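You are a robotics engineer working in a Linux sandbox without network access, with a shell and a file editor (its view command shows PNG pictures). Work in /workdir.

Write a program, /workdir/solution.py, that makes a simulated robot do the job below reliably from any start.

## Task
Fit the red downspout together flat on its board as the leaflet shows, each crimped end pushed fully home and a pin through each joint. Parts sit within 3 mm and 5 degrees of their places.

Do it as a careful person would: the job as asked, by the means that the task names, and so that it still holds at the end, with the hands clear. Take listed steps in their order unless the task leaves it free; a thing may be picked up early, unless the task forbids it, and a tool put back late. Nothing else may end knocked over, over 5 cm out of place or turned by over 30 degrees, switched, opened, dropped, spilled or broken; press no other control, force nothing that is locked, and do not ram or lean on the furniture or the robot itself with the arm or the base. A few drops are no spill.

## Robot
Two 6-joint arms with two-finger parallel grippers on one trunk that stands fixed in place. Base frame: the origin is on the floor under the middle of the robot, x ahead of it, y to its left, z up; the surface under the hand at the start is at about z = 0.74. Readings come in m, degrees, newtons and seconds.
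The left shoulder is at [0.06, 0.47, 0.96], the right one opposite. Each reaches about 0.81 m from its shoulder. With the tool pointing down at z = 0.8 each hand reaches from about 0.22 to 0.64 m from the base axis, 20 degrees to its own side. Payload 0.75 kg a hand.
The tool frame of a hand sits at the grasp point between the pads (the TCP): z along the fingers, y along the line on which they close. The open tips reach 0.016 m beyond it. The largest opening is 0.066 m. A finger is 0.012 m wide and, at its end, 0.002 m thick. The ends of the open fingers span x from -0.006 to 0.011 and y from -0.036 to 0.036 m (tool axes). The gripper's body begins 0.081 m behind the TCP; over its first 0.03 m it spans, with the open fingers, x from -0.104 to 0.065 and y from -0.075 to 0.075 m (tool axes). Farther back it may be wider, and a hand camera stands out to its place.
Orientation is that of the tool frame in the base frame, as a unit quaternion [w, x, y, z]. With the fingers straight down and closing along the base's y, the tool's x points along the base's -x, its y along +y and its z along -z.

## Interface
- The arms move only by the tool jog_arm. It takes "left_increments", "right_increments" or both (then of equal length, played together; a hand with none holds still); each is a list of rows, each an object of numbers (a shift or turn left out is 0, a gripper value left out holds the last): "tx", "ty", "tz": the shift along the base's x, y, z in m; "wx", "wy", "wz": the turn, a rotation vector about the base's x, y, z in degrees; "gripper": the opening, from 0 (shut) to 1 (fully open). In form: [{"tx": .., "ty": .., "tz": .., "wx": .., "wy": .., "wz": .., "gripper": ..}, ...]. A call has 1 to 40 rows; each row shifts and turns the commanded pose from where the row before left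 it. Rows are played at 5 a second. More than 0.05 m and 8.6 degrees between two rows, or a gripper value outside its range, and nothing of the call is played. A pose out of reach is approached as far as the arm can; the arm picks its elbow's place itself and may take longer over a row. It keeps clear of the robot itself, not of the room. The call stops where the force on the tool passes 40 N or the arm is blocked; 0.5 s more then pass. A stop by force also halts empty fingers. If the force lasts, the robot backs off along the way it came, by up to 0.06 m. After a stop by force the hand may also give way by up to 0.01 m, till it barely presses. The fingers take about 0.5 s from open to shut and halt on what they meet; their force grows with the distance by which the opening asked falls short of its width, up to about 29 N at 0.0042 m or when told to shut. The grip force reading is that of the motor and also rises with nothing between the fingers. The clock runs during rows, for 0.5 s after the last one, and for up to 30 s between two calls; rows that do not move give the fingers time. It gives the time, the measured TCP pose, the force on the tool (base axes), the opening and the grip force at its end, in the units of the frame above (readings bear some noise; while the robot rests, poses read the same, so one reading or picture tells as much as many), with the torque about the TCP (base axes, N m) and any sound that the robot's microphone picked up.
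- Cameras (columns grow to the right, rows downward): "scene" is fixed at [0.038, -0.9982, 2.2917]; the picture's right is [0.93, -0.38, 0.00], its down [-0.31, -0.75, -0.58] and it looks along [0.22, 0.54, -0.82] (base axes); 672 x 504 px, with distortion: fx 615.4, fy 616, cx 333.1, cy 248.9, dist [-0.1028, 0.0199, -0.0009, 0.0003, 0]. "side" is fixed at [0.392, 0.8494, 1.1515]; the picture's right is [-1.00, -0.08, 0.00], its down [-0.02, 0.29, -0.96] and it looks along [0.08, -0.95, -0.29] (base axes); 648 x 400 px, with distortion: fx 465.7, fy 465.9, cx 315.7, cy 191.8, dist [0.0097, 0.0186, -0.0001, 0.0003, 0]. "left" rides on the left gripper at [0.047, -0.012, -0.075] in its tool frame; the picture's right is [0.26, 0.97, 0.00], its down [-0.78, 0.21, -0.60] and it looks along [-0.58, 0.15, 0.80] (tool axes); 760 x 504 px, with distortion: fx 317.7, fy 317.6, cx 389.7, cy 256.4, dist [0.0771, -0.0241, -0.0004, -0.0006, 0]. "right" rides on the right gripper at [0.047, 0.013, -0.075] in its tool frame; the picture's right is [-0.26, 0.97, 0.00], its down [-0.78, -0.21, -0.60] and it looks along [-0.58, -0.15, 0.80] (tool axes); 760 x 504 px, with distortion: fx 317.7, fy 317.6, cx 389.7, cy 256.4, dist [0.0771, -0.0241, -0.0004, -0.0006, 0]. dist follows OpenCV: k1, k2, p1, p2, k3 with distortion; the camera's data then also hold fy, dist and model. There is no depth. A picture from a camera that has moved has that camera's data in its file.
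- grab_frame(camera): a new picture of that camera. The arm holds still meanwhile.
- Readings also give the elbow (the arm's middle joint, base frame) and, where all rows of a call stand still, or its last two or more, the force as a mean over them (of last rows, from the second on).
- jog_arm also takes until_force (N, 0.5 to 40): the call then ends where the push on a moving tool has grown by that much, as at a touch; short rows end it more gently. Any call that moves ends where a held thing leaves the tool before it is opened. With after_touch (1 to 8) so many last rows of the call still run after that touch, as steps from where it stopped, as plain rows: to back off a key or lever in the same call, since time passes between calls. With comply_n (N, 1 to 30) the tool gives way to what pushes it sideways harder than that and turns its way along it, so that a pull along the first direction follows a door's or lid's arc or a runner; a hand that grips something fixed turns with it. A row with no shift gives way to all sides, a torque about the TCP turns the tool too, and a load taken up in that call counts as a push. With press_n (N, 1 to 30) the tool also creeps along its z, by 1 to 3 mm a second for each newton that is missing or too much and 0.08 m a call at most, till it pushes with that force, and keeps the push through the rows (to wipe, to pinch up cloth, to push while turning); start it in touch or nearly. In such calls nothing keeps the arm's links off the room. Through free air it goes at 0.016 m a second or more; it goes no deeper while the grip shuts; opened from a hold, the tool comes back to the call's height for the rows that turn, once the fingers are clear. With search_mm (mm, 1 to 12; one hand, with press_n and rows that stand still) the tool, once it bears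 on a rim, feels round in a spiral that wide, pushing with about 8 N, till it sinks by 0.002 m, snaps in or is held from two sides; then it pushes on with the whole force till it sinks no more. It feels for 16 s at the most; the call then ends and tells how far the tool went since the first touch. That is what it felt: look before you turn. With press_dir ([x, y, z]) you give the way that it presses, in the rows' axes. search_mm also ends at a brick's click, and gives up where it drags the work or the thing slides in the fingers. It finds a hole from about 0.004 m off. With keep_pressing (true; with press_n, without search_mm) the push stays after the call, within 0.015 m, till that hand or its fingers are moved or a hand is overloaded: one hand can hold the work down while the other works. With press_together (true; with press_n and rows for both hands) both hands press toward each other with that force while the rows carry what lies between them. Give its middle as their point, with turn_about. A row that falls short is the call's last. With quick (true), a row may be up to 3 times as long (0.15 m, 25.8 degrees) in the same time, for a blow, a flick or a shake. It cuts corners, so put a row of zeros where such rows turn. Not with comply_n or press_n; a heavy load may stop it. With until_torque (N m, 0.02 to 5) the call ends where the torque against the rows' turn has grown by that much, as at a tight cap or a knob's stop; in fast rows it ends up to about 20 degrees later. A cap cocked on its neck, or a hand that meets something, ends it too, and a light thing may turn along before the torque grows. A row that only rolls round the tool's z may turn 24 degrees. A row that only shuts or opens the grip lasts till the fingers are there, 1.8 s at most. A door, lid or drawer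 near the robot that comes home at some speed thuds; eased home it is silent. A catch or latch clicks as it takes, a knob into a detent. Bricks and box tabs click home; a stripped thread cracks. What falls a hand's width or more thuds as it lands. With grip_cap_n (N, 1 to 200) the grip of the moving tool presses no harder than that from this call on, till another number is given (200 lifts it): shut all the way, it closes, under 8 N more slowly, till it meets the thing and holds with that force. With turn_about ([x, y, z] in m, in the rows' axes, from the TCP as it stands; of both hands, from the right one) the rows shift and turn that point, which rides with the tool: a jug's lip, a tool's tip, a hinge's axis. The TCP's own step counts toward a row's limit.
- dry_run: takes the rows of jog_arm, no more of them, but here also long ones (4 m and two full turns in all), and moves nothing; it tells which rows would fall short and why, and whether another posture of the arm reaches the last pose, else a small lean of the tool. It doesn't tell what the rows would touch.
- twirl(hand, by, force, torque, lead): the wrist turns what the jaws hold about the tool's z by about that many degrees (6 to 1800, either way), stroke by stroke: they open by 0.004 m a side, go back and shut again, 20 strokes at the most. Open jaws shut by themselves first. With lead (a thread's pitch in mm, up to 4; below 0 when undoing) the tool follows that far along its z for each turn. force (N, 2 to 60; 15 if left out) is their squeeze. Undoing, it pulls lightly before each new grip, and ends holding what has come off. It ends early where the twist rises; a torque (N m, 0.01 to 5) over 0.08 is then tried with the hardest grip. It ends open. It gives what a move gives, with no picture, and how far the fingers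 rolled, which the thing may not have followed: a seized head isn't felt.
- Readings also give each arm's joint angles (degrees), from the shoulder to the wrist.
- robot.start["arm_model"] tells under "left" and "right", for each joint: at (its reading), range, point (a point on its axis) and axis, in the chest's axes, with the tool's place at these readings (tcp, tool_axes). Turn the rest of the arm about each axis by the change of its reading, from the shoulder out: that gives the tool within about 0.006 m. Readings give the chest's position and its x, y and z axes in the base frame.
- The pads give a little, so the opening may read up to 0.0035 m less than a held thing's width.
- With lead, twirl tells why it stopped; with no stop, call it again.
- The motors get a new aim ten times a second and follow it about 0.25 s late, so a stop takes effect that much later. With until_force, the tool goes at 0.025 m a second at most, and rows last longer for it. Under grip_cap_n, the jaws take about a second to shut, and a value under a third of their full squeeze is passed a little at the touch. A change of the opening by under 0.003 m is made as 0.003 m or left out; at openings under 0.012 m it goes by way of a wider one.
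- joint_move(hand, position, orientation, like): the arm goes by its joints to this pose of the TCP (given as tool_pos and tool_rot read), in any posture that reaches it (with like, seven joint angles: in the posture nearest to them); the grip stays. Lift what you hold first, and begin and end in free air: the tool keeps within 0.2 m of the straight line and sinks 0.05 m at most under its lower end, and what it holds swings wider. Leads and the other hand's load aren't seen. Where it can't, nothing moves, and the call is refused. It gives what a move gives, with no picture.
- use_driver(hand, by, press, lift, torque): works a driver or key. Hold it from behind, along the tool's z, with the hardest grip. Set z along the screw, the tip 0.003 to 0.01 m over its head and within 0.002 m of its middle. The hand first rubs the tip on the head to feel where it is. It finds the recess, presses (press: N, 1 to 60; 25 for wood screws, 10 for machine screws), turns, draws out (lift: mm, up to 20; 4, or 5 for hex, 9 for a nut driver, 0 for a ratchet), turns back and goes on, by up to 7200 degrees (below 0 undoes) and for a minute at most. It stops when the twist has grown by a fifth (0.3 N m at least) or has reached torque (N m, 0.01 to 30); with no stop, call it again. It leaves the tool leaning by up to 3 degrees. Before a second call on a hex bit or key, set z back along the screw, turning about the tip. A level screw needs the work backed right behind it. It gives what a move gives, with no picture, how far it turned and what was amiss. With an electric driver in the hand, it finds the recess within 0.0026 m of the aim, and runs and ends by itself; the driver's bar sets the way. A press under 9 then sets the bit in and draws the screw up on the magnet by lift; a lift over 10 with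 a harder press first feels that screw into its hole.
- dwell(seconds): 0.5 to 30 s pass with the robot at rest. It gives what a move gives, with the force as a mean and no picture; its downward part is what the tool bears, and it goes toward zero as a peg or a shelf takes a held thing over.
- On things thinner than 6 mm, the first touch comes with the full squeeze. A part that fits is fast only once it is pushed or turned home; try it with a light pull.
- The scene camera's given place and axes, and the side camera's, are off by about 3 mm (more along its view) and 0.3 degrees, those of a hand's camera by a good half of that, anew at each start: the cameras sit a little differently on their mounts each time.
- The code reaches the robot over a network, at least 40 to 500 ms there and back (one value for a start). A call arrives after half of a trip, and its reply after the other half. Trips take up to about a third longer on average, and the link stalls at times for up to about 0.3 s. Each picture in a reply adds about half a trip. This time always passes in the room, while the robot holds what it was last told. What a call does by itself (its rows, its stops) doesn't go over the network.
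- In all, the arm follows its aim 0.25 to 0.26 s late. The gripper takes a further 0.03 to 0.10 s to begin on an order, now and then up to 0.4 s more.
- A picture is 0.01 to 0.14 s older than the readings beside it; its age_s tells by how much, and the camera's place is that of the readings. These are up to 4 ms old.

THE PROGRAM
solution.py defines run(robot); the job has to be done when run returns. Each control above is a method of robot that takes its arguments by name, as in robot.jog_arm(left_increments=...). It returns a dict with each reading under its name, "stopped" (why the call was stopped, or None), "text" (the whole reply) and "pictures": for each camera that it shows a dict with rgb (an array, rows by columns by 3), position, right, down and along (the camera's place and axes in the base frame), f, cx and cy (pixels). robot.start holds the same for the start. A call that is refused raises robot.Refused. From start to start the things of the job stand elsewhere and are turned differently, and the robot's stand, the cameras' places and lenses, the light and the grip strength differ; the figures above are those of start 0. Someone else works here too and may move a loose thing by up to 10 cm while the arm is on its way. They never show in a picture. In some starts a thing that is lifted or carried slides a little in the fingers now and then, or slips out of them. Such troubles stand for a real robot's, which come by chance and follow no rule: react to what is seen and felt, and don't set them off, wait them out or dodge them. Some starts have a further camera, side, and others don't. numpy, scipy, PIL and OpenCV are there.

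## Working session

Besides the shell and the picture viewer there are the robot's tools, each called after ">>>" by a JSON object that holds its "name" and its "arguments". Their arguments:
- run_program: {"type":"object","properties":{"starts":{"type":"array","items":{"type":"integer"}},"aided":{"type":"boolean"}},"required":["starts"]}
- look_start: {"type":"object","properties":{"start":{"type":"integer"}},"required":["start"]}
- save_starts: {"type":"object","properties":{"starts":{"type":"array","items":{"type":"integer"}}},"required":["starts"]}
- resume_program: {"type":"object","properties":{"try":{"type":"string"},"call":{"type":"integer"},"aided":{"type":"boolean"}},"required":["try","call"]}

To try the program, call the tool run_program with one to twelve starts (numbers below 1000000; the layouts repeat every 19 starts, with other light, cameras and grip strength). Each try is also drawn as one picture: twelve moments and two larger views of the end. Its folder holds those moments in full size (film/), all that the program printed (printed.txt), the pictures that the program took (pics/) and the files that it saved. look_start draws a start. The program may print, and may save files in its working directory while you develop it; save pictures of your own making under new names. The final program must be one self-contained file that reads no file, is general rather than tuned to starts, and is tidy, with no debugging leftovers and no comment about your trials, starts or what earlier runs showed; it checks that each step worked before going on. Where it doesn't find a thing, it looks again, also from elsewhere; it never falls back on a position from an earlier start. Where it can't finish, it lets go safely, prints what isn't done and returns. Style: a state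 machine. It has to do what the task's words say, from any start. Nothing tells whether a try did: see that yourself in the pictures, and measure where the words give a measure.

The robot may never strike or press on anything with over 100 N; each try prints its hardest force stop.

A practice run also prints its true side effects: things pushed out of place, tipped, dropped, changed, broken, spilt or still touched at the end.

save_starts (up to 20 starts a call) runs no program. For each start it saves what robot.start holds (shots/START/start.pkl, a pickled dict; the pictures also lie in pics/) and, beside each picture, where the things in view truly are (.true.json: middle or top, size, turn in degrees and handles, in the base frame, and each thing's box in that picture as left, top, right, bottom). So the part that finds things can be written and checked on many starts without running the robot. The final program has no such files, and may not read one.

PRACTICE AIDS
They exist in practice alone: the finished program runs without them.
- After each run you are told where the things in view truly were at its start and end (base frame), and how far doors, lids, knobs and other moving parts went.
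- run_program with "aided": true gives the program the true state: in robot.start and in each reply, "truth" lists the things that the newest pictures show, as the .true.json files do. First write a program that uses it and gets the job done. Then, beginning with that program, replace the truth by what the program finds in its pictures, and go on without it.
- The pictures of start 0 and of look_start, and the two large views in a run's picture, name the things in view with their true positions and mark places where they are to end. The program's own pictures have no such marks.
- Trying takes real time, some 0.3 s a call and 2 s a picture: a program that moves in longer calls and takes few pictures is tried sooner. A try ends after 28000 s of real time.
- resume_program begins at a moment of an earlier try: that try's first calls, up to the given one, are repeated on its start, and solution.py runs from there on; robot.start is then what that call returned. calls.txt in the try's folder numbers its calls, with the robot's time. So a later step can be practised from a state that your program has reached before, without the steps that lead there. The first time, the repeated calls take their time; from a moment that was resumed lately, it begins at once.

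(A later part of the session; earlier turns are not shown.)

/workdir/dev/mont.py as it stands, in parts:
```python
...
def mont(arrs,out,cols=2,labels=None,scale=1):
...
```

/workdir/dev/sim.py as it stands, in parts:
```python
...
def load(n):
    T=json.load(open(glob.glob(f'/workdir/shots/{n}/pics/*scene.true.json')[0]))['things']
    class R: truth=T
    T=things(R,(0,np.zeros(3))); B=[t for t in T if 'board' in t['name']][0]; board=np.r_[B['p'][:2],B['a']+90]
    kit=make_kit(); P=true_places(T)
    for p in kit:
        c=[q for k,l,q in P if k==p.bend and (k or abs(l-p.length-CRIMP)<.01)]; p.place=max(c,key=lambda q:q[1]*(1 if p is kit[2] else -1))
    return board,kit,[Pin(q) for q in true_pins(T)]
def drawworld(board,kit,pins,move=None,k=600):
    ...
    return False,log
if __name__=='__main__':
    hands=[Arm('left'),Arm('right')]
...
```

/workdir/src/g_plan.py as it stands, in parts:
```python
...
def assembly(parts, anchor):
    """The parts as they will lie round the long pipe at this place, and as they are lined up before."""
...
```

```bash
cd /workdir && for f in dev/x2.py dev/x3.py dev/x4.py dev/x5.py dev/x6.py dev/x7.py dev/x8.py dev/x9.py dev/pinkit.py dev/lg.py dev/jl.py dev/pm.py; do echo "## $f"; cat $f; done; ls runs | tail -30
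```

```text
## dev/x2.py
def main(robot):
    rig,kw=load_rig(robot,'/workdir/runs/008_start0/rig.pkl'); robot.truth=kw['truth']; G=kw['G']; T=things(robot,G)
    L=part([t for t in T if 'long' in t['name']][0]); A=part([t for t in T if 'elbow' in t['name'] and t['tilt']>90 and t['p'][1]>0][0])
    h=rig.left; gp,ga=centre_line(-1,.025)
    def tool(m,a,dz=0): return m+rot_z(a)@gp+[0,0,dz+.016],attitude(a+ga,27)
    rig.swing(h,tool(*A[1:],.1)); rig.line(h,[tool(*A[1:],.055)],gain=.7); rig.settle(h); say(rig,h); rig.look(h)
    for z in(.04,.03,.02,.01,0): rig.line(h,[tool(*A[1:],z)],.03); say(rig,h,z)
    say(rig,h,'down'); rig.grip(h,0); say(rig,h,'grip'); rig.look(h); scene(rig,('pin',))
    rig.line(h,[tool(*A[1:],.02)]); say(rig,h,'lift'); rig.settle(h); say(rig,h); scene(rig,('elbow','pin'))
    sp,sa=centre_line(-1,EL); a=L[2]-sa; m=L[1]-rot_z(a)@sp; u=along(L[2])
    rig.line(h,[tool(m-u*.04,a,.02),tool(m-u*.04,a,.002)]); rig.settle(h); say(rig,h,'pre'); rig.look(h); scene(rig,('elbow','long','pin')); save_rig(rig,'rig.pkl',**kw)
    for d in (.02,.01,.005,0,-.005,-.01,-.02):
        rig.line(h,[tool(m-u*d,a,.002)],.03); say(rig,h,d); scene(rig,('elbow','long'))
    rig.look(h); rig.robot.grab_frame(camera='side')
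## dev/x3.py
def main(robot):
    rig,kw=load_rig(robot,'/workdir/runs/011_start0/rig.pkl'); robot.truth=kw['truth']; G=kw['G']; T=things(robot,G)
    L=part([t for t in T if 'long' in t['name']][0])
    h=rig.left; gp,ga=centre_line(-1,.025)
    def tool(m,a,dz=0): return m+rot_z(a)@gp+[0,0,dz+.016],attitude(a+ga,27)
    sp,sa=centre_line(-1,EL); a=L[2]-sa; m=L[1]-rot_z(a)@sp; u=along(L[2])
    def tr():
        robot.grab_frame(camera='scene'); print('    ',[(*t['centre'],t['yaw'],t['tilt']) for t in robot.truth if 'long' in t['name'] or ('elbow' in t['name'] and abs(t['centre'][1])<.2)])
    for d in (.02,.006): rig.line(h,[tool(m-u*d,a,.002)],.03); say(rig,h,d)
    r=rig.right; tip=L[1]+u*.14+[0,0,.04]; R=attitude(heading(tip-r.shoulder),30)
    def press(z): return tip+[0,0,z]-R[:,2]*.016,R
    rig.swing(r,press(.08),0); rig.line(r,[press(.012)],gain=.7); rig.settle(r); say(rig,r); tr()
    for z in(.004,0,-.005,-.01,-.015): rig.line(r,[press(z)],.03); say(rig,r,z)
    tr(); save_rig(rig,'rig.pkl',**kw)
    for d in (0,-.005,-.01,-.015,-.02,-.025,-.03):
        rig.line(h,[tool(m-u*d,a,.002)],.03); say(rig,h,d); say(rig,r); tr()
    rig.look(r); rig.robot.grab_frame(camera='side')
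    rig.line(h,[tool(m,a,.002)],.03); rig.line(r,[press(.03)]); tr()
    rig.line(h,[tool(m-u*.03,a,.002)],.03); say(rig,h,'pull'); tr()
## dev/x4.py
def main(robot):
    rig,kw=load_rig(robot,'/workdir/runs/011_start0/rig.pkl'); robot.truth=kw['truth']; G=kw['G']; T=things(robot,G)
    L=part([t for t in T if 'long' in t['name']][0])
    h=rig.left; gp,ga=centre_line(-1,.025)
    def tool(m,a,dz=0): return m+rot_z(a)@gp+[0,0,dz+.016],attitude(a+ga,27)
    sp,sa=centre_line(-1,EL); a=L[2]-sa; m=L[1]-rot_z(a)@sp; u=along(L[2])
    def tr():
        robot.grab_frame(camera='scene'); print('    ',[(*t['centre'],t['yaw'],t['tilt']) for t in robot.truth if 'long' in t['name'] or ('elbow' in t['name'] and abs(t['centre'][1])<.2)])
    r=rig.right; R=attitude(L[2]+180,50)
    def hold(z): return L[1]+u*.155+[0,0,.016+z],R
    rig.swing(r,hold(.1)); rig.line(r,[hold(.04)],gain=.7); rig.settle(r); say(rig,r); rig.line(r,[hold(0)],.03); say(rig,r); rig.grip(r,0); say(rig,r); tr()
    for d in (.02,.003): rig.line(h,[tool(m-u*d,a,.002)],.03); say(rig,h,d)
    tr(); save_rig(rig,'rig.pkl',**kw)
    q0={x:x.q.copy() for x in rig.hands}; s={h:h.strain(u,L[1]),r:r.strain(-u,L[1])}; print(s[h],s[r]); f0=0
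    for f in (3,6,8,10,12,14,16,19,22):
        rig.play({x:x.rows([q0[x]+s[x]*t for t in np.linspace(f0,f,5)[1:]],None,False) for x in rig.hands}); f0=f
        say(rig,h,f); say(rig,r); tr()
    rig.play({x:x.rows([q0[x]+s[x]*t for t in np.linspace(f0,0,15)[1:]],None) for x in rig.hands}); say(rig,h,0); say(rig,r); tr()
    save_rig(rig,'rig2.pkl',**kw)
    rig.grip(r,.066); rig.line(r,[hold(.06)]); tr()
    rig.line(h,[tool(m-u*.03,a,.002)],.03); say(rig,h,'pull'); tr()
    rig.line(h,[tool(m-u*.09,a,.002)],.03); say(rig,h,'pull'); tr()
## dev/x5.py
def main(robot):
    rig,kw=load_rig(robot,'/workdir/runs/013_start0/rig.pkl'); robot.truth=kw['truth']; G=kw['G']; T=things(robot,G)
    L=part([t for t in T if 'long' in t['name']][0])
    h=rig.left; r=rig.right; u=along(L[2])
    def tr():
        robot.grab_frame(camera='scene'); print('    ',[(*t['centre'],t['yaw'],t['tilt']) for t in robot.truth if 'long' in t['name'] or ('elbow' in t['name'] and abs(t['centre'][1])<.2)])
    r.goal=r.q; r.command=r.aim(r.q,np.zeros(6))
    q0={x:x.q.copy() for x in rig.hands}; s={h:h.strain(u,L[1]),r:r.strain(-u,L[1])}
    rig.play({x:x.rows([q0[x]+s[x]*t for t in np.linspace(0,4,8)[1:]],None,False) for x in rig.hands}); say(rig,h); say(rig,r); tr()
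    q1={x:x.q.copy() for x in rig.hands}
    rig.play({x:x.rows([q1[x]+s[x]*t for t in np.linspace(4,0,8)[1:]],None) for x in rig.hands}); say(rig,h); say(rig,r); tr()
    rig.grip(h,.066); p,R=h.pose; rig.line(h,[(p+[0,0,.07],R)],.04); rig.grip(r,.066); p,R=r.pose; rig.line(r,[(p+[0,0,.07],R)],.04); rig.swing(r,own_pose(r,*PARK)); tr()
    save_rig(rig,'rig.pkl',G=G,truth=robot.truth)
    L=part([t for t in things(robot,G) if 'long' in t['name']][0]); hole=L[1]+u*.015+[0,0,.04]
    for yaw,lean,back,z in((-40,45,.11,.06),(-40,55,.08,.09),(-35,62,.07,.075),(-38,70,.06,.1)):
        R=attitude(yaw,lean); cam=hole-along(yaw)*back+[0,0,z]; p=cam-R@h.mount[0]
        if h.reaches((p,R)): rig.swing(h,(p,R)); say(rig,h); rig.look(h)
        else: print('no')
## dev/x6.py
def main(robot):
    global robot_,G_
    rig,kw=fresh_rig(robot,'/workdir/runs/015_start0/rig.pkl'); robot.truth=kw['truth']; G=kw['G']; robot_,G_=robot,G; h=rig.left
    t=tr(np.array([.574,.215])); pick(rig,h,t,-12); rig.line(h,[grasp(t['p'],t['a']+90,-12,.12)]); tr(t['p'])
    c=np.array([.49,.24,0]); rig.swing(h,grasp(c,-110,0,.12)); rig.line(h,[grasp(c,-110,-12,.01)],gain=.7); rig.line(h,[grasp(c,-110,-12,0)],.03); say(rig,h); tr(c)
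    rig.grip(h,.025); tr(c); rig.line(h,[grasp(c,-110,-12,.12)]); t=tr(c); robot.dwell(seconds=3); t=tr(c)
    save_rig(rig,'rig.pkl',G=G,truth=robot.truth)
## dev/x7.py
def main(robot):
    global robot_,G_
    rig,kw=load_rig(robot,'/workdir/runs/018_start0/rig.pkl'); robot.truth=kw['truth']; G=kw['G']; robot_,G_=robot,G; h=rig.left
    t=tr(np.array([.49,.24])); L=part([t for t in things(robot,G) if 'long' in t['name']][0]); u=along(L[2]); hole=L[1]+u*.015+[0,0,.04]
    p,R=pick(rig,h,t,35); tip=R.T@(np.r_[t['p'][:2],.7585]+.021*along(t['a']+90)-p); print('tip',tip)
    rig.line(h,[grasp(t['p'],t['a']+90,35,.15)]); tr(t['p']); rig.look(h)
    d=heading(hole-h.shoulder); R=attitude(d,55,0)
    def at(z): return hole+[0,0,z]-R@tip,R
    rig.swing(h,at(.08)); rig.line(h,[at(.02)],gain=.7); rig.settle(h); say(rig,h); rig.look(h); print(hole); tr(hole)
    rig.line(h,[at(.005)],.03); rig.settle(h,.0005); say(rig,h); rig.look(h); tr(hole)
    save_rig(rig,'rig.pkl',G=G,truth=robot.truth,tip=tip,hole=hole,R=R)
    for z in(-.002,-.008,-.015,-.022):
        rig.line(h,[at(z)],.02); say(rig,h,z); rig.look(h); tr(hole)
## dev/x8.py
def main(robot):
    rig,kw=load_rig(robot,'/workdir/runs/008_start0/rig.pkl'); h=rig.left; out=[]
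    for P,b in (([.62,.0,.90],55),):
      P=np.array(P); d=heading(P-h.shoulder); rig.swing(h,(P,attitude(d,b,0)))
      c=h.read_joints(h.command)
      for amp in (1.,2.5):
        def go(c):
            rows=[]
            for w in(amp,-amp,amp,0,0):
                aim=h.read_pose(c+[0,0,0,0,0,w]); rows.append(dict(zip(ROW_KEYS,map(float,np.r_[aim[0]-h.command[0],to_turn(aim[1]@h.command[1].T)])))); h.command=aim
            rig.play({h:rows}); r=rig.reply
            out.append((c.copy(),h.q.copy(),r['left_joint angles'],r['left_tool_pos'],r['left_tool_rot']))
        for j,st in enumerate([.08,.2,.15,.1,.1,.15]):
            for s in [1]*10+[-1]*20+[1]*10:
                c[j]+=s*st; go(c)
    pickle.dump(out,open('out.pkl','wb'))
## dev/x9.py
def main(robot):
    global robot_,G_
    rig,kw=load_rig(robot,'/workdir/runs/019_start0/rig.pkl'); robot.truth=kw['truth']; G=kw['G']; robot_,G_=robot,G; h=rig.left
    tip=kw['tip']; hole=np.array([.6324,-.0029,.830])
    def rel(tag): p,R=h.pose; print(robot.n,tag,((p+R@tip-hole)*1e3).round(1),h.force,[l for l in rig.reply['text'].split('\n') if 'sound' in l or 'hear' in l or 'click' in l])
    for off in ([0,.001,0],):
        print(rig.trim(h,tip,hole+off,.0005)); rel('trim')
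        for dz in (.003,.003,.003,.004,.004,.004,.004,.004,.004,.004):
            rig.shift(h,-UP*dz,.015); rel(dz)
        rig.look(h); tr(hole)
    rig.grip(h,.03); rel('open'); tr(hole); rig.look(h)
## dev/pinkit.py
def near(p): return min([t for t in things(robot_,G_) if 'pin' in t['name']],key=lambda t:np.linalg.norm(t['p'][:2]-p[:2]))
def tr(p):
    robot_.grab_frame(camera='scene'); t=near(p); print('    pin',t['p'],t['yaw'],t['tilt'],[(*t['centre'],t['yaw'],t['tilt']) for t in robot_.truth if 'long' in t['name'] or ('elbow' in t['name'] and abs(t['centre'][1])<.2)]); return t
def grasp(c,yaw,phi,z=0,roll=180):
    R=attitude(yaw,phi,roll); corners=np.array([R@[x,0,.016] for x in(-.003,.009)]); k=corners[:,2].argmin()
    return np.r_[c[:2],BOARD_Z+z]-along(yaw)*(.007+.002*np.sign(phi))-corners[k],R
def pick(rig,h,t,phi):
    a=(t['p'],t['a']+90,phi)
    rig.swing(h,grasp(*a,.12),.45); rig.settle(h,.002); rig.line(h,[grasp(*a,.02)],gain=.7); rig.settle(h); say(rig,h); rig.look(h)
    rig.line(h,[grasp(*a,.0)],.03); say(rig,h,'down'); rig.grip(h,0); say(rig,h,'grip'); rig.look(h); return h.pose
## dev/lg.py
import pickle,sys,numpy as np
log=pickle.load(open(f'/workdir/runs/{sys.argv[1]}/log.pkl','rb')); a=int(sys.argv[2]) if len(sys.argv)>2 else 0; b=int(sys.argv[3]) if len(sys.argv)>3 else 9999
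for n,k,kw,r in log:
    if not a<=n<=b: continue
    if k=='grab_frame': print(n,'pic',kw['camera'],[(t['name'][-5:],*t['centre'],t['yaw'],t['tilt']) for t in r.get('truth') or [] if len(sys.argv)>4 and sys.argv[4] in t['name']]); continue
    for h in('left','right'):
        if h+'_increments' in kw or k!='jog_arm': print(n,r['time_s'],h,r[h+'_tool_pos'],r[h+'_force'],r[h+'_width'],r[h+'_gripper_force'],r['stopped'] or '',[l for l in r['text'].split('\n') if 'sound' in l or 'heard' in l] or '')
## dev/jl.py
exec(open('/workdir/dev/lib.py').read())
run,prev,side=sys.argv[1],sys.argv[2],sys.argv[3]
hs,kw=pickle.load(open(prev,'rb')); d=[d for d in hs if d['side']==side][0]; a=Arm(side); cmd=d['command']; q=d['q']
class R: start=None
for n,k,kw,r in pickle.load(open(f'/workdir/runs/{run}/log.pkl','rb')):
    if k!='jog_arm' or side+'_increments' not in kw: continue
    cs=[]
    for row in kw[side+'_increments']:
        cmd=(cmd[0]+[row.get(x,0) for x in('tx','ty','tz')],to_matrix([row.get(x,0) for x in('wx','wy','wz')])@cmd[1]); cs.append(a.read_joints(cmd))
    R.start=r; h=Hand(side,R); 
    print(n,len(cs),'q',h.q.round(2),'dq',(h.q-q).round(2),'push-q',(cs[-2]-h.q).round(2),'rest-q',(cs[-1]-h.q).round(2)); q=h.q
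## dev/pm.py
import sys,glob; sys.path.insert(0,'/workdir/dev')
from mont import mont
import numpy as np
from PIL import Image
run=sys.argv[1]; fs=sorted(glob.glob(f'/workdir/runs/{run}/pics/*.png'))
sel=[f for f in fs if any(f.split('/')[-1].startswith(a) for a in sys.argv[2:])] if len(sys.argv)>2 else fs
mont([(255*(np.array(Image.open(f).convert('RGB'))/255.)**.75).astype(np.uint8) for f in sel],'/workdir/tmp/a.png',2 if len(sel)<=6 else 3,[f.split('/')[-1] for f in sel],1 if len(sel)<=6 else .75)
004_start14
004_start9
005_start9
006_start9
008_start0
008_start4
009_start0
010_start0
011_start0
012_start0
013_start0
014_start0
015_start0
016_start0
017_start0
018_start0
019_start0
020_start0
021_start0
022_start0
023_start19
023_start20
023_start21
023_start22
023_start23
023_start24
023_start25
023_start26
023_start27
023_start28
```

View /workdir/start0/pics/000_scene.png

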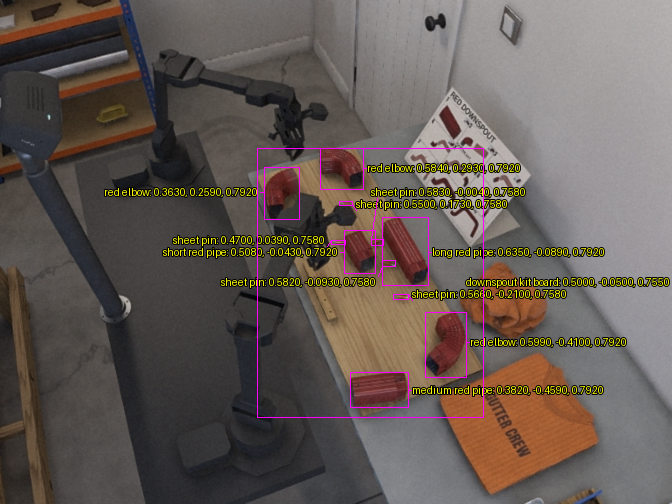

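```bash
cd /workdir && python dev/sim.py 2>&1 | cut -c1-420; python dev/sim.py 0
```

```text
0 False 7 p-l-25(0.4) p-r-12(1.2)
1 True 4 p-l0(0.0) p-l0(0.0) A-l0(0.7) A>l0(0.7) S-r0(0.1) S-l35(1.1) S>l0(0.2) B-l0(0.5) B>l0(0.7) C-r0(0.5) C>r0(0.5) M-r0(0.1) M>r0(0.1) PINl35 PINr35 PINl35 PINl42 p-l0(0.2) PINr35
2 True 5 p-l0(0.0) p-l0(0.1) p-l0(0.0) A-l0(0.7) A>l0(0.7) S-r25(0.7) S-l25(0.9) S>l0(0.2) B-l0(0.5) B>l0(0.7) C-r-12(0.7) C>r-25(0.9) M-r0(0.1) M>r0(0.1) PINl35 PINl35 PINl35 p-l0(0.0) PINl35 p-l-12(0.4) PINr35
3 True 3 p-l12(0.3) A-l12(0.9) A>l25(1.5) S-l0(0.2) S>l0(0.4) B-l0(0.5) B>l0(0.7) C-r0(0.5) C>r0(0.5) M-r0(0.1) M>r0(0.1) PINl35 p-r0(1.0) PINr35 p-l12T(1.9) PINl35 p-r-12(0.4) PINr35 PINr35
4 True 4 S-l25(1.5) A-l0(0.7) A>l0(0.7) S-l45(1.5) S>l0(0.2) B-l0(0.5) B>l0(0.7) C-r0(0.5) C>r0(0.5) M-r0(0.1) M>r0(0.1) PINl30 p-r-25(1.8) PINr35 p-l12(0.2) PINl35 p-r12T(1.7) PINr35 p-r12t-14(1.4) PINr35
5 False 7 p-l0(1.0) p-l-12(0.2) A-l12(0.9) A>l25(1.1) S-r0(0.1) S-l53(1.5) S>l0(0.4) B-l0(0.5) B>l0(0.7) C-r0(0.5) C>r0(0.5) M-r0(0.1) M>r0(0.1) PINl35 PINr35 p-l0T(2.0) PINl35 p-l25T(3.2) PINl35
6 True 3 p-l0(0.0) A-l0(0.7) A>l0(0.7) S-l-12(0.5) S>l0(0.2) B-l0(0.5) B>l0(0.7) C-r-12(0.7) C>r-25(0.9) M-r0(0.1) M>r0(0.1) PINl35 PINl35 p-l0(0.0) PINl35 p-r-37t-14T(5.6) PINl35 p-l-48T(5.2) PINr35
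7 True 3 p-l0t14(1.7) p-r-25t14T(4.7) A-l0(0.7) A>l0(0.7) S-l0(0.3) S>l0(0.2) B-l0(0.5) B>l0(0.7) C-r0(0.5) C>r0(0.5) M-r0(0.1) M>r0(0.1) PINl35 PINr30 PINl35 p-r0(0.5) PINr35 p-r0(0.0) PINr35
8 False 4 p-l0(0.3) A-l12(0.9) A>l25(1.1) S-r0(0.1) S-l45(1.6) S>l0(0.4) B-l0(0.5) B>l0(0.7) C-r0(0.5) C>r0(0.5) M-r0(0.1) M>r0(0.1) PINl35 p-r0(0.2) PINr35 p-r-37t-28T(4.5) PINl35 p-r-25T(3.9) PINr35
9 True 3 p-l-12T(2.1) p-l0(0.2) A-l0(0.7) A>l0(0.7) S-l0(0.1) S>l0(0.2) B-l0(0.5) B>l0(0.7) C-r0(0.5) C>r0(0.5) M-r0(0.1) M>r0(0.1) PINl35 PINr35 PINr30 p-r-37t28(3.3) PINr35 p-l0(0.0) PINr35
10 True 3 p-l0(0.1) p-l0(0.0) A-l12(0.9) A>l25(1.1) S-l25(0.9) S>l0(0.4) B-l0(0.5) B>l0(0.7) C-r0(0.5) C>r0(0.5) M-r0(0.1) M>r0(0.1) PINl35 PINr35 PINr30 p-l-12(1.8) PINr35 p-r-12T(3.3) PINr35
11 True 3 p-l0(0.1) A-l0(0.7) A>l0(0.7) S-l0(0.1) S>l0(0.2) B-l0(0.5) B>l0(0.7) C-r0(0.5) C>r0(0.5) M-r0(0.1) M>r0(0.1) PINl35 PINl35 PINl35 p-l0(0.1) PINl35 p-r0(0.1) PINr35
12 True 4 p-l0(0.0) p-l0(0.4) A-l0(0.7) A>l0(0.7) S-l-25(1.3) S>l0(0.2) B-l0(0.5) B>l0(0.7) C-r0(0.5) C>r0(0.5) M-r0(0.1) M>r0(0.1) PINl35 PINr35 p-l48(2.7) PINl35 p-r0T(2.1) PINr35 p-l-12T(2.9) PINr35
13 True 4 p-l0(0.0) p-l-12T(2.1) A-l0(0.7) A>l0(0.7) S-r0(0.1) S-l53(1.7) S>l0(0.2) B-l0(0.5) B>l0(0.7) C-r0(0.5) C>r0(0.5) M-r0(0.1) M>r0(0.1) PINl35 p-r0(0.0) PINr35 PINl35 p-l-25(0.3) PINr35 p-l-12T(4.1) PINr35
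14 True 3 p-l-12(0.4) p-l0(0.2) A-l0(0.8) A>l12(0.9) S-l-12(0.7) S>l0(0.2) B-l0(0.5) B>l0(0.7) C-r0(0.5) C>r0(0.6) M-r12(0.8) M>r0(0.1) PINl35 PINr35 p-r12(0.8) PINl35 p-r-25(0.6) PINl35 p-r0(0.6) PINr35
15 True 3 p-l25(0.6) A-l25(1.1) A>l35(1.3) S-r0(0.1) S-l53(2.1) S>l12(0.5) B-l0(0.5) B>l0(0.7) C-r0(0.5) C>r0(0.5) M-r0(0.1) M>r0(0.1) PINr35 p-r0(0.3) PINr35 p-l12T(1.9) PINl35 p-r0(0.6) PINl35 p-r-37t28T(4.5) PINr35
16 True 4 p-l0(0.3) p-l-12(0.4) p-l25(2.8) A-l0(0.7) A>l0(0.7) S-l0(0.3) S>l0(0.2) B-l0(0.5) B>l0(0.7) C-r0(0.5) C>r0(0.5) M-r0(0.1) M>r0(0.1) PINl35 PINl35 PINl35 p-r-48t28(4.3) PINl35 p-r12T(2.8) PINr35
17 True 4 p-l0(0.2) p-l0(0.0) A-l0(0.7) A>l0(0.7) S-r0(0.1) S-l25(1.0) S>l0(0.2) B-l0(0.5) B>l0(0.7) C-r0(0.5) C>r0(0.5) M-r0(0.1) M>r0(0.1) PINl35 PINr35 PINl35 p-r-12(2.2) PINl35 p-l-12(2.2) PINr35
18 False 3 p-l-12(1.1) A-l12(0.9) A>l25(1.1) S-r0(0.1) S-l35(1.1) S>l0(0.3) B-l0(0.5) B>l0(0.7) C-r0(0.5) C>r0(0.5) M-r0(0.1) M>r0(0.1) PINr35 PINr35 p-r-12(0.2) PINl35 p-r-12(1.8) PINr35
0 False 7 p-l-25(0.4) p-r-12(1.2)
```

View /workdir/tmp/a.png

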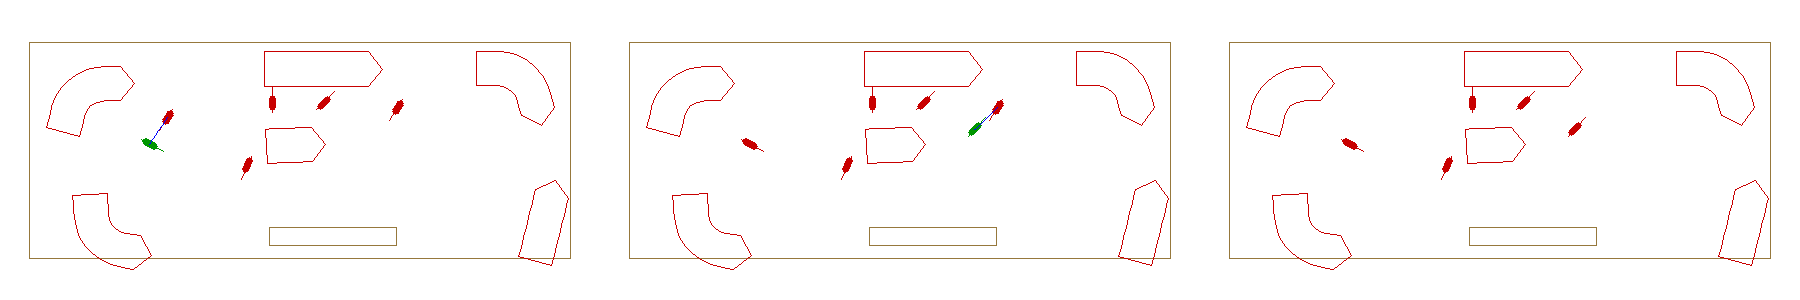

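```bash
cd /workdir && cat > dev/lay.py <<'E'
exec(open('/workdir/dev/sim.py').read().split("if __name__")[0])
ims=[]
for n in range(19):
    b,kit,pins=load(n); fin,_=assembly(kit,kit[3].place)
    a=drawworld(b,kit,pins,k=480); c=drawworld(b,fin,[],k=480); m=(c[...,0]==200); a[m&(a.min(2)==255)]=(120,200,120)
    cv2.putText(a,f'{n} board {b.round(3)}',(5,15),0,.45,(0,0,0)); ims.append(a)
mont(ims,'/workdir/tmp/a.png',4,None,1)
E
python dev/lay.py
```

```text
(no output)
```

View /workdir/tmp/a.png

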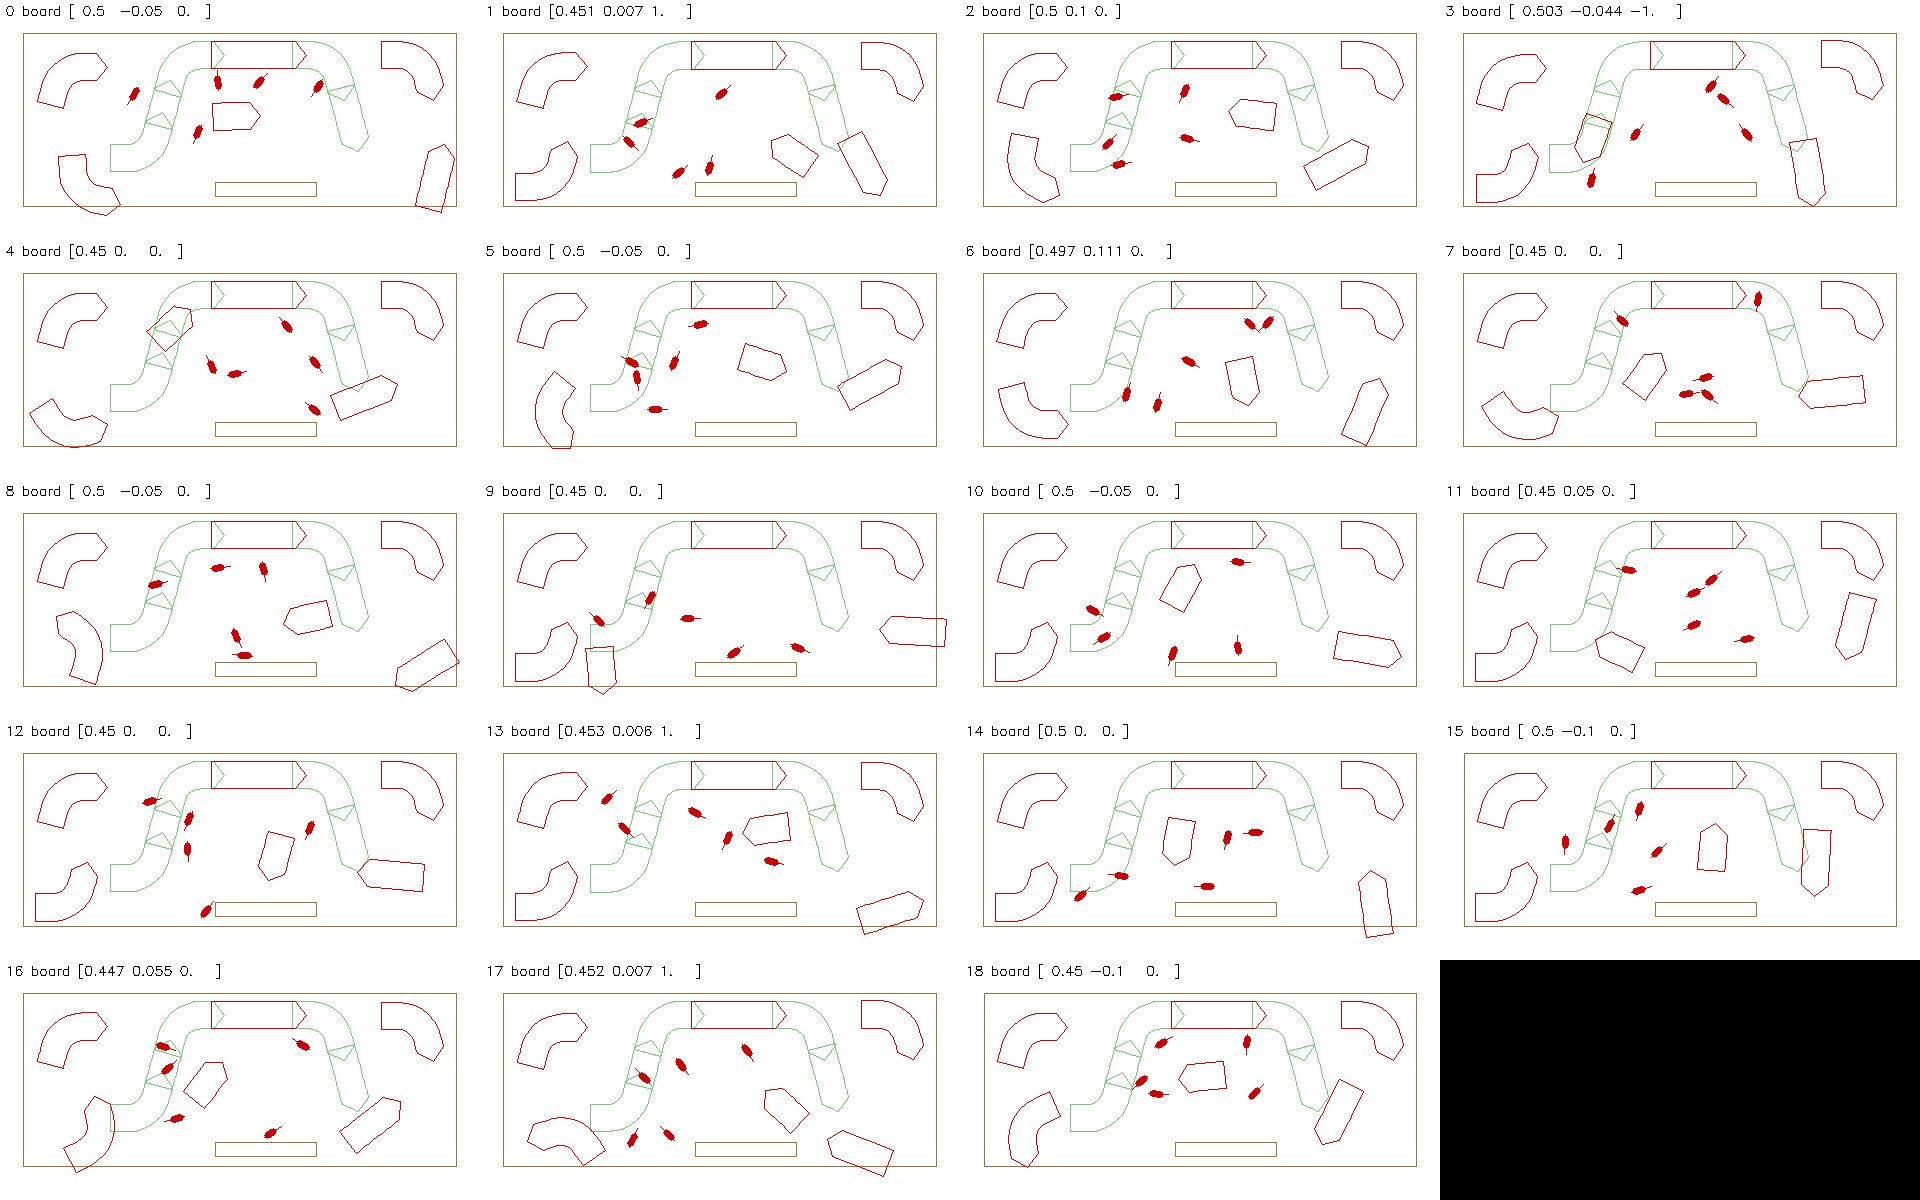

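```bash
cd /workdir && python - <<'E'
import pickle,glob,re,collections
c=collections.Counter(); ex={}
for f in glob.glob('runs/*/log.pkl'):
    for n,k,kw,r in pickle.load(open(f,'rb')):
        for l in r['text'].split('\n'):
            if l.startswith(('time_s','left_','right_','chest')): continue
            key=re.sub(r'-?\d+\.?\d*','#',l)[:260]; c[key]+=1; ex[key]=(f,n,r['stopped'])
for k,v in c.most_common(30): print(v,k,ex[k])
print(list(r.keys()))
E
cat runs/023_start19/calls.txt | tail -5; ls runs/023_start19
```

```text
39 80.4 s grab_frame
40 84.1 s jog_arm
41 84.2 s grab_frame
42 88.6 s jog_arm
43 118.7 s grab_frame
calls.txt
film
film.png
log.pkl
pics
printed.txt
rig.pkl
solution.pyTraceback (most recent call last):
  File "<stdin>", line 4, in <module>
ValueError: too many values to unpack (expected 4)
```

```bash
cd /workdir && python - <<'E'
import pickle,glob,re,collections
c=collections.Counter(); ex={}
for f in glob.glob('runs/*/log.pkl'):
    for e in pickle.load(open(f,'rb')):
        if len(e)!=4: continue
        n,k,kw,r=e
        for l in r['text'].split('\n'):
            if l.startswith(('time_s','left_','right_','chest')): continue
            key=re.sub(r'-?\d+\.?\d*','#',l)[:300]; c[key]+=1; ex[key]=(f,n,r['stopped'])
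for k,v in c.most_common(30): print(v,k,ex[k])
print(list(r.keys()))
E
grep -h -i "reset\|commanded" runs/*/printed.txt | cut -c1-400 | head
```

```text
1267 left joints allow a turn about the tool's z of: [#, #] ('runs/008_start4/log.pkl', 56, None)
323 taken ('runs/008_start4/log.pkl', 41, None)
172 right joints allow a turn about the tool's z of: [#, #] ('runs/008_start4/log.pkl', 40, None)
11 stops so far: # ('runs/013_start0/log.pkl', 37, None)
4 stopped in row # (right hand): the arm was blocked; the commanded pose is now the measured one ('runs/013_start0/log.pkl', 26, 'stopped in row 5 (right hand): the arm was blocked; the commanded pose is now the measured one')
3 stopped in row # (left hand): the arm was blocked; the commanded pose is now the measured one ('runs/013_start0/log.pkl', 30, 'stopped in row 5 (left hand): the arm was blocked; the commanded pose is now the measured one')
2 stops so far: #, the hardest at # N ('runs/010_start0/log.pkl', 8, 'stopped in row 3 (left hand): the force on the tool passed its limit at 54 N (the readings are from after the stop); the commanded pose is now the measured one')
2 stopped in row # (left hand): the force on the tool passed its limit at # N (the readings are from after the stop); the commanded pose is now the measured one ('runs/010_start0/log.pkl', 8, 'stopped in row 3 (left hand): the force on the tool passed its limit at 54 N (the readings are from after the stop); the commanded pose is now the measured one')
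2 right hand out of reach, approached as far as the arm can: row # (row #: joint # at its end (# is at the shoulder); short by # m and # degrees) ('runs/013_start0/log.pkl', 20, 'stopped in row 4 (left hand): the arm was blocked; the commanded pose is now the measured one')
['stopped', 'text', 'time_s', 'left_tool_pos', 'left_tool_rot', 'left_force', 'left_wrist_torque', 'left_width', 'left_gripper_force', 'left_joint angles', 'left_elbow', 'right_tool_pos', 'right_tool_rot', 'right_force', 'right_wrist_torque', 'right_width', 'right_gripper_force', 'right_joint angles', 'right_elbow', "left joints allow a turn about the tool's z of", 'chest position', 'chest axes', 'truth']
<run_path>.Trouble: the left hand was stopped: stopped in row 3 (left hand): the force on the tool passed its limit at 40 N (the readings are from after the stop); the commanded pose is now the measured one
<run_path>.Trouble: the left hand was stopped: stopped in row 3 (left hand): the force on the tool passed its limit at 54 N (the readings are from after the stop); the commanded pose is now the measured one
18 10 l [0.5823 0.0934 0.8106] err [0. 0. 0.] [0. 0. 0.] F [ 4.3 -4.1  1.5] w 0.0564 28.9 stopped in row 5 (right hand): the arm was blocked; the commanded pose is now the measured one ['stops so far: 1', 'stopped in row 5 (right hand): the arm was blocked; the commanded pose is now the measured one']
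18  r [ 0.6348 -0.1454  0.8304] err [0. 0. 0.] [0. 0. 0.] F [-6.5 -1.7  0.4] w 0.0561 28.8 stopped in row 5 (right hand): the arm was blocked; the commanded pose is now the measured one ['stops so far: 1', 'stopped in row 5 (right hand): the arm was blocked; the commanded pose is now the measured one']
20 12 l [0.5814 0.0935 0.8109] err [0. 0. 0.] [0. 0. 0.] F [ 5.9 -3.9  0.1] w 0.0564 28.7 stopped in row 4 (left hand): the arm was blocked; the commanded pose is now the measured one ['right hand out of reach, approached as far as the arm can: row 3 (row 3: joint 2 at its end (1 is at the shoulder); short by 0.011 m and 1.0 degrees)', 'stops so far: 2', 'stopped in row 4 (left hand): the arm was 
20  r [ 0.6374 -0.144   0.8322] err [0. 0. 0.] [0. 0. 0.] F [ 0.7  0.2 -0.8] w 0.0564 28.9 stopped in row 4 (left hand): the arm was blocked; the commanded pose is now the measured one ['right hand out of reach, approached as far as the arm can: row 3 (row 3: joint 2 at its end (1 is at the shoulder); short by 0.011 m and 1.0 degrees)', 'stops so far: 2', 'stopped in row 4 (left hand): the arm was
22 14 l [0.58  0.091 0.812] err [0. 0. 0.] [0. 0. 0.] F [ 3.7 -3.2 -1.4] w 0.0564 28.9 stopped in row 5 (right hand): the arm was blocked; the commanded pose is now the measured one ['stops so far: 3', 'stopped in row 5 (right hand): the arm was blocked; the commanded pose is now the measured one']
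22  r [ 0.6387 -0.145   0.8369] err [0. 0. 0.] [0. 0. 0.] F [ 3.9 -0.2  0.2] w 0.0567 28.8 stopped in row 5 (right hand): the arm was blocked; the commanded pose is now the measured one ['stops so far: 3', 'stopped in row 5 (right hand): the arm was blocked; the commanded pose is now the measured one']
24 16 l [0.5794 0.0915 0.8107] err [0. 0. 0.] [0. 0. 0.] F [ 1.7 -3.4  0.7] w 0.0564 28.5 stopped in row 5 (right hand): the arm was blocked; the commanded pose is now the measured one ['stops so far: 4', 'stopped in row 5 (right hand): the arm was blocked; the commanded pose is now the measured one']
24  r [ 0.6392 -0.1441  0.8383] err [0. 0. 0.] [0. 0. 0.] F [11.1  2.5 -2.2] w 0.0567 28.8 stopped in row 5 (right hand): the arm was blocked; the commanded pose is now the measured one ['stops so far: 4', 'stopped in row 5 (right hand): the arm was blocked; the commanded pose is now the measured one']
```

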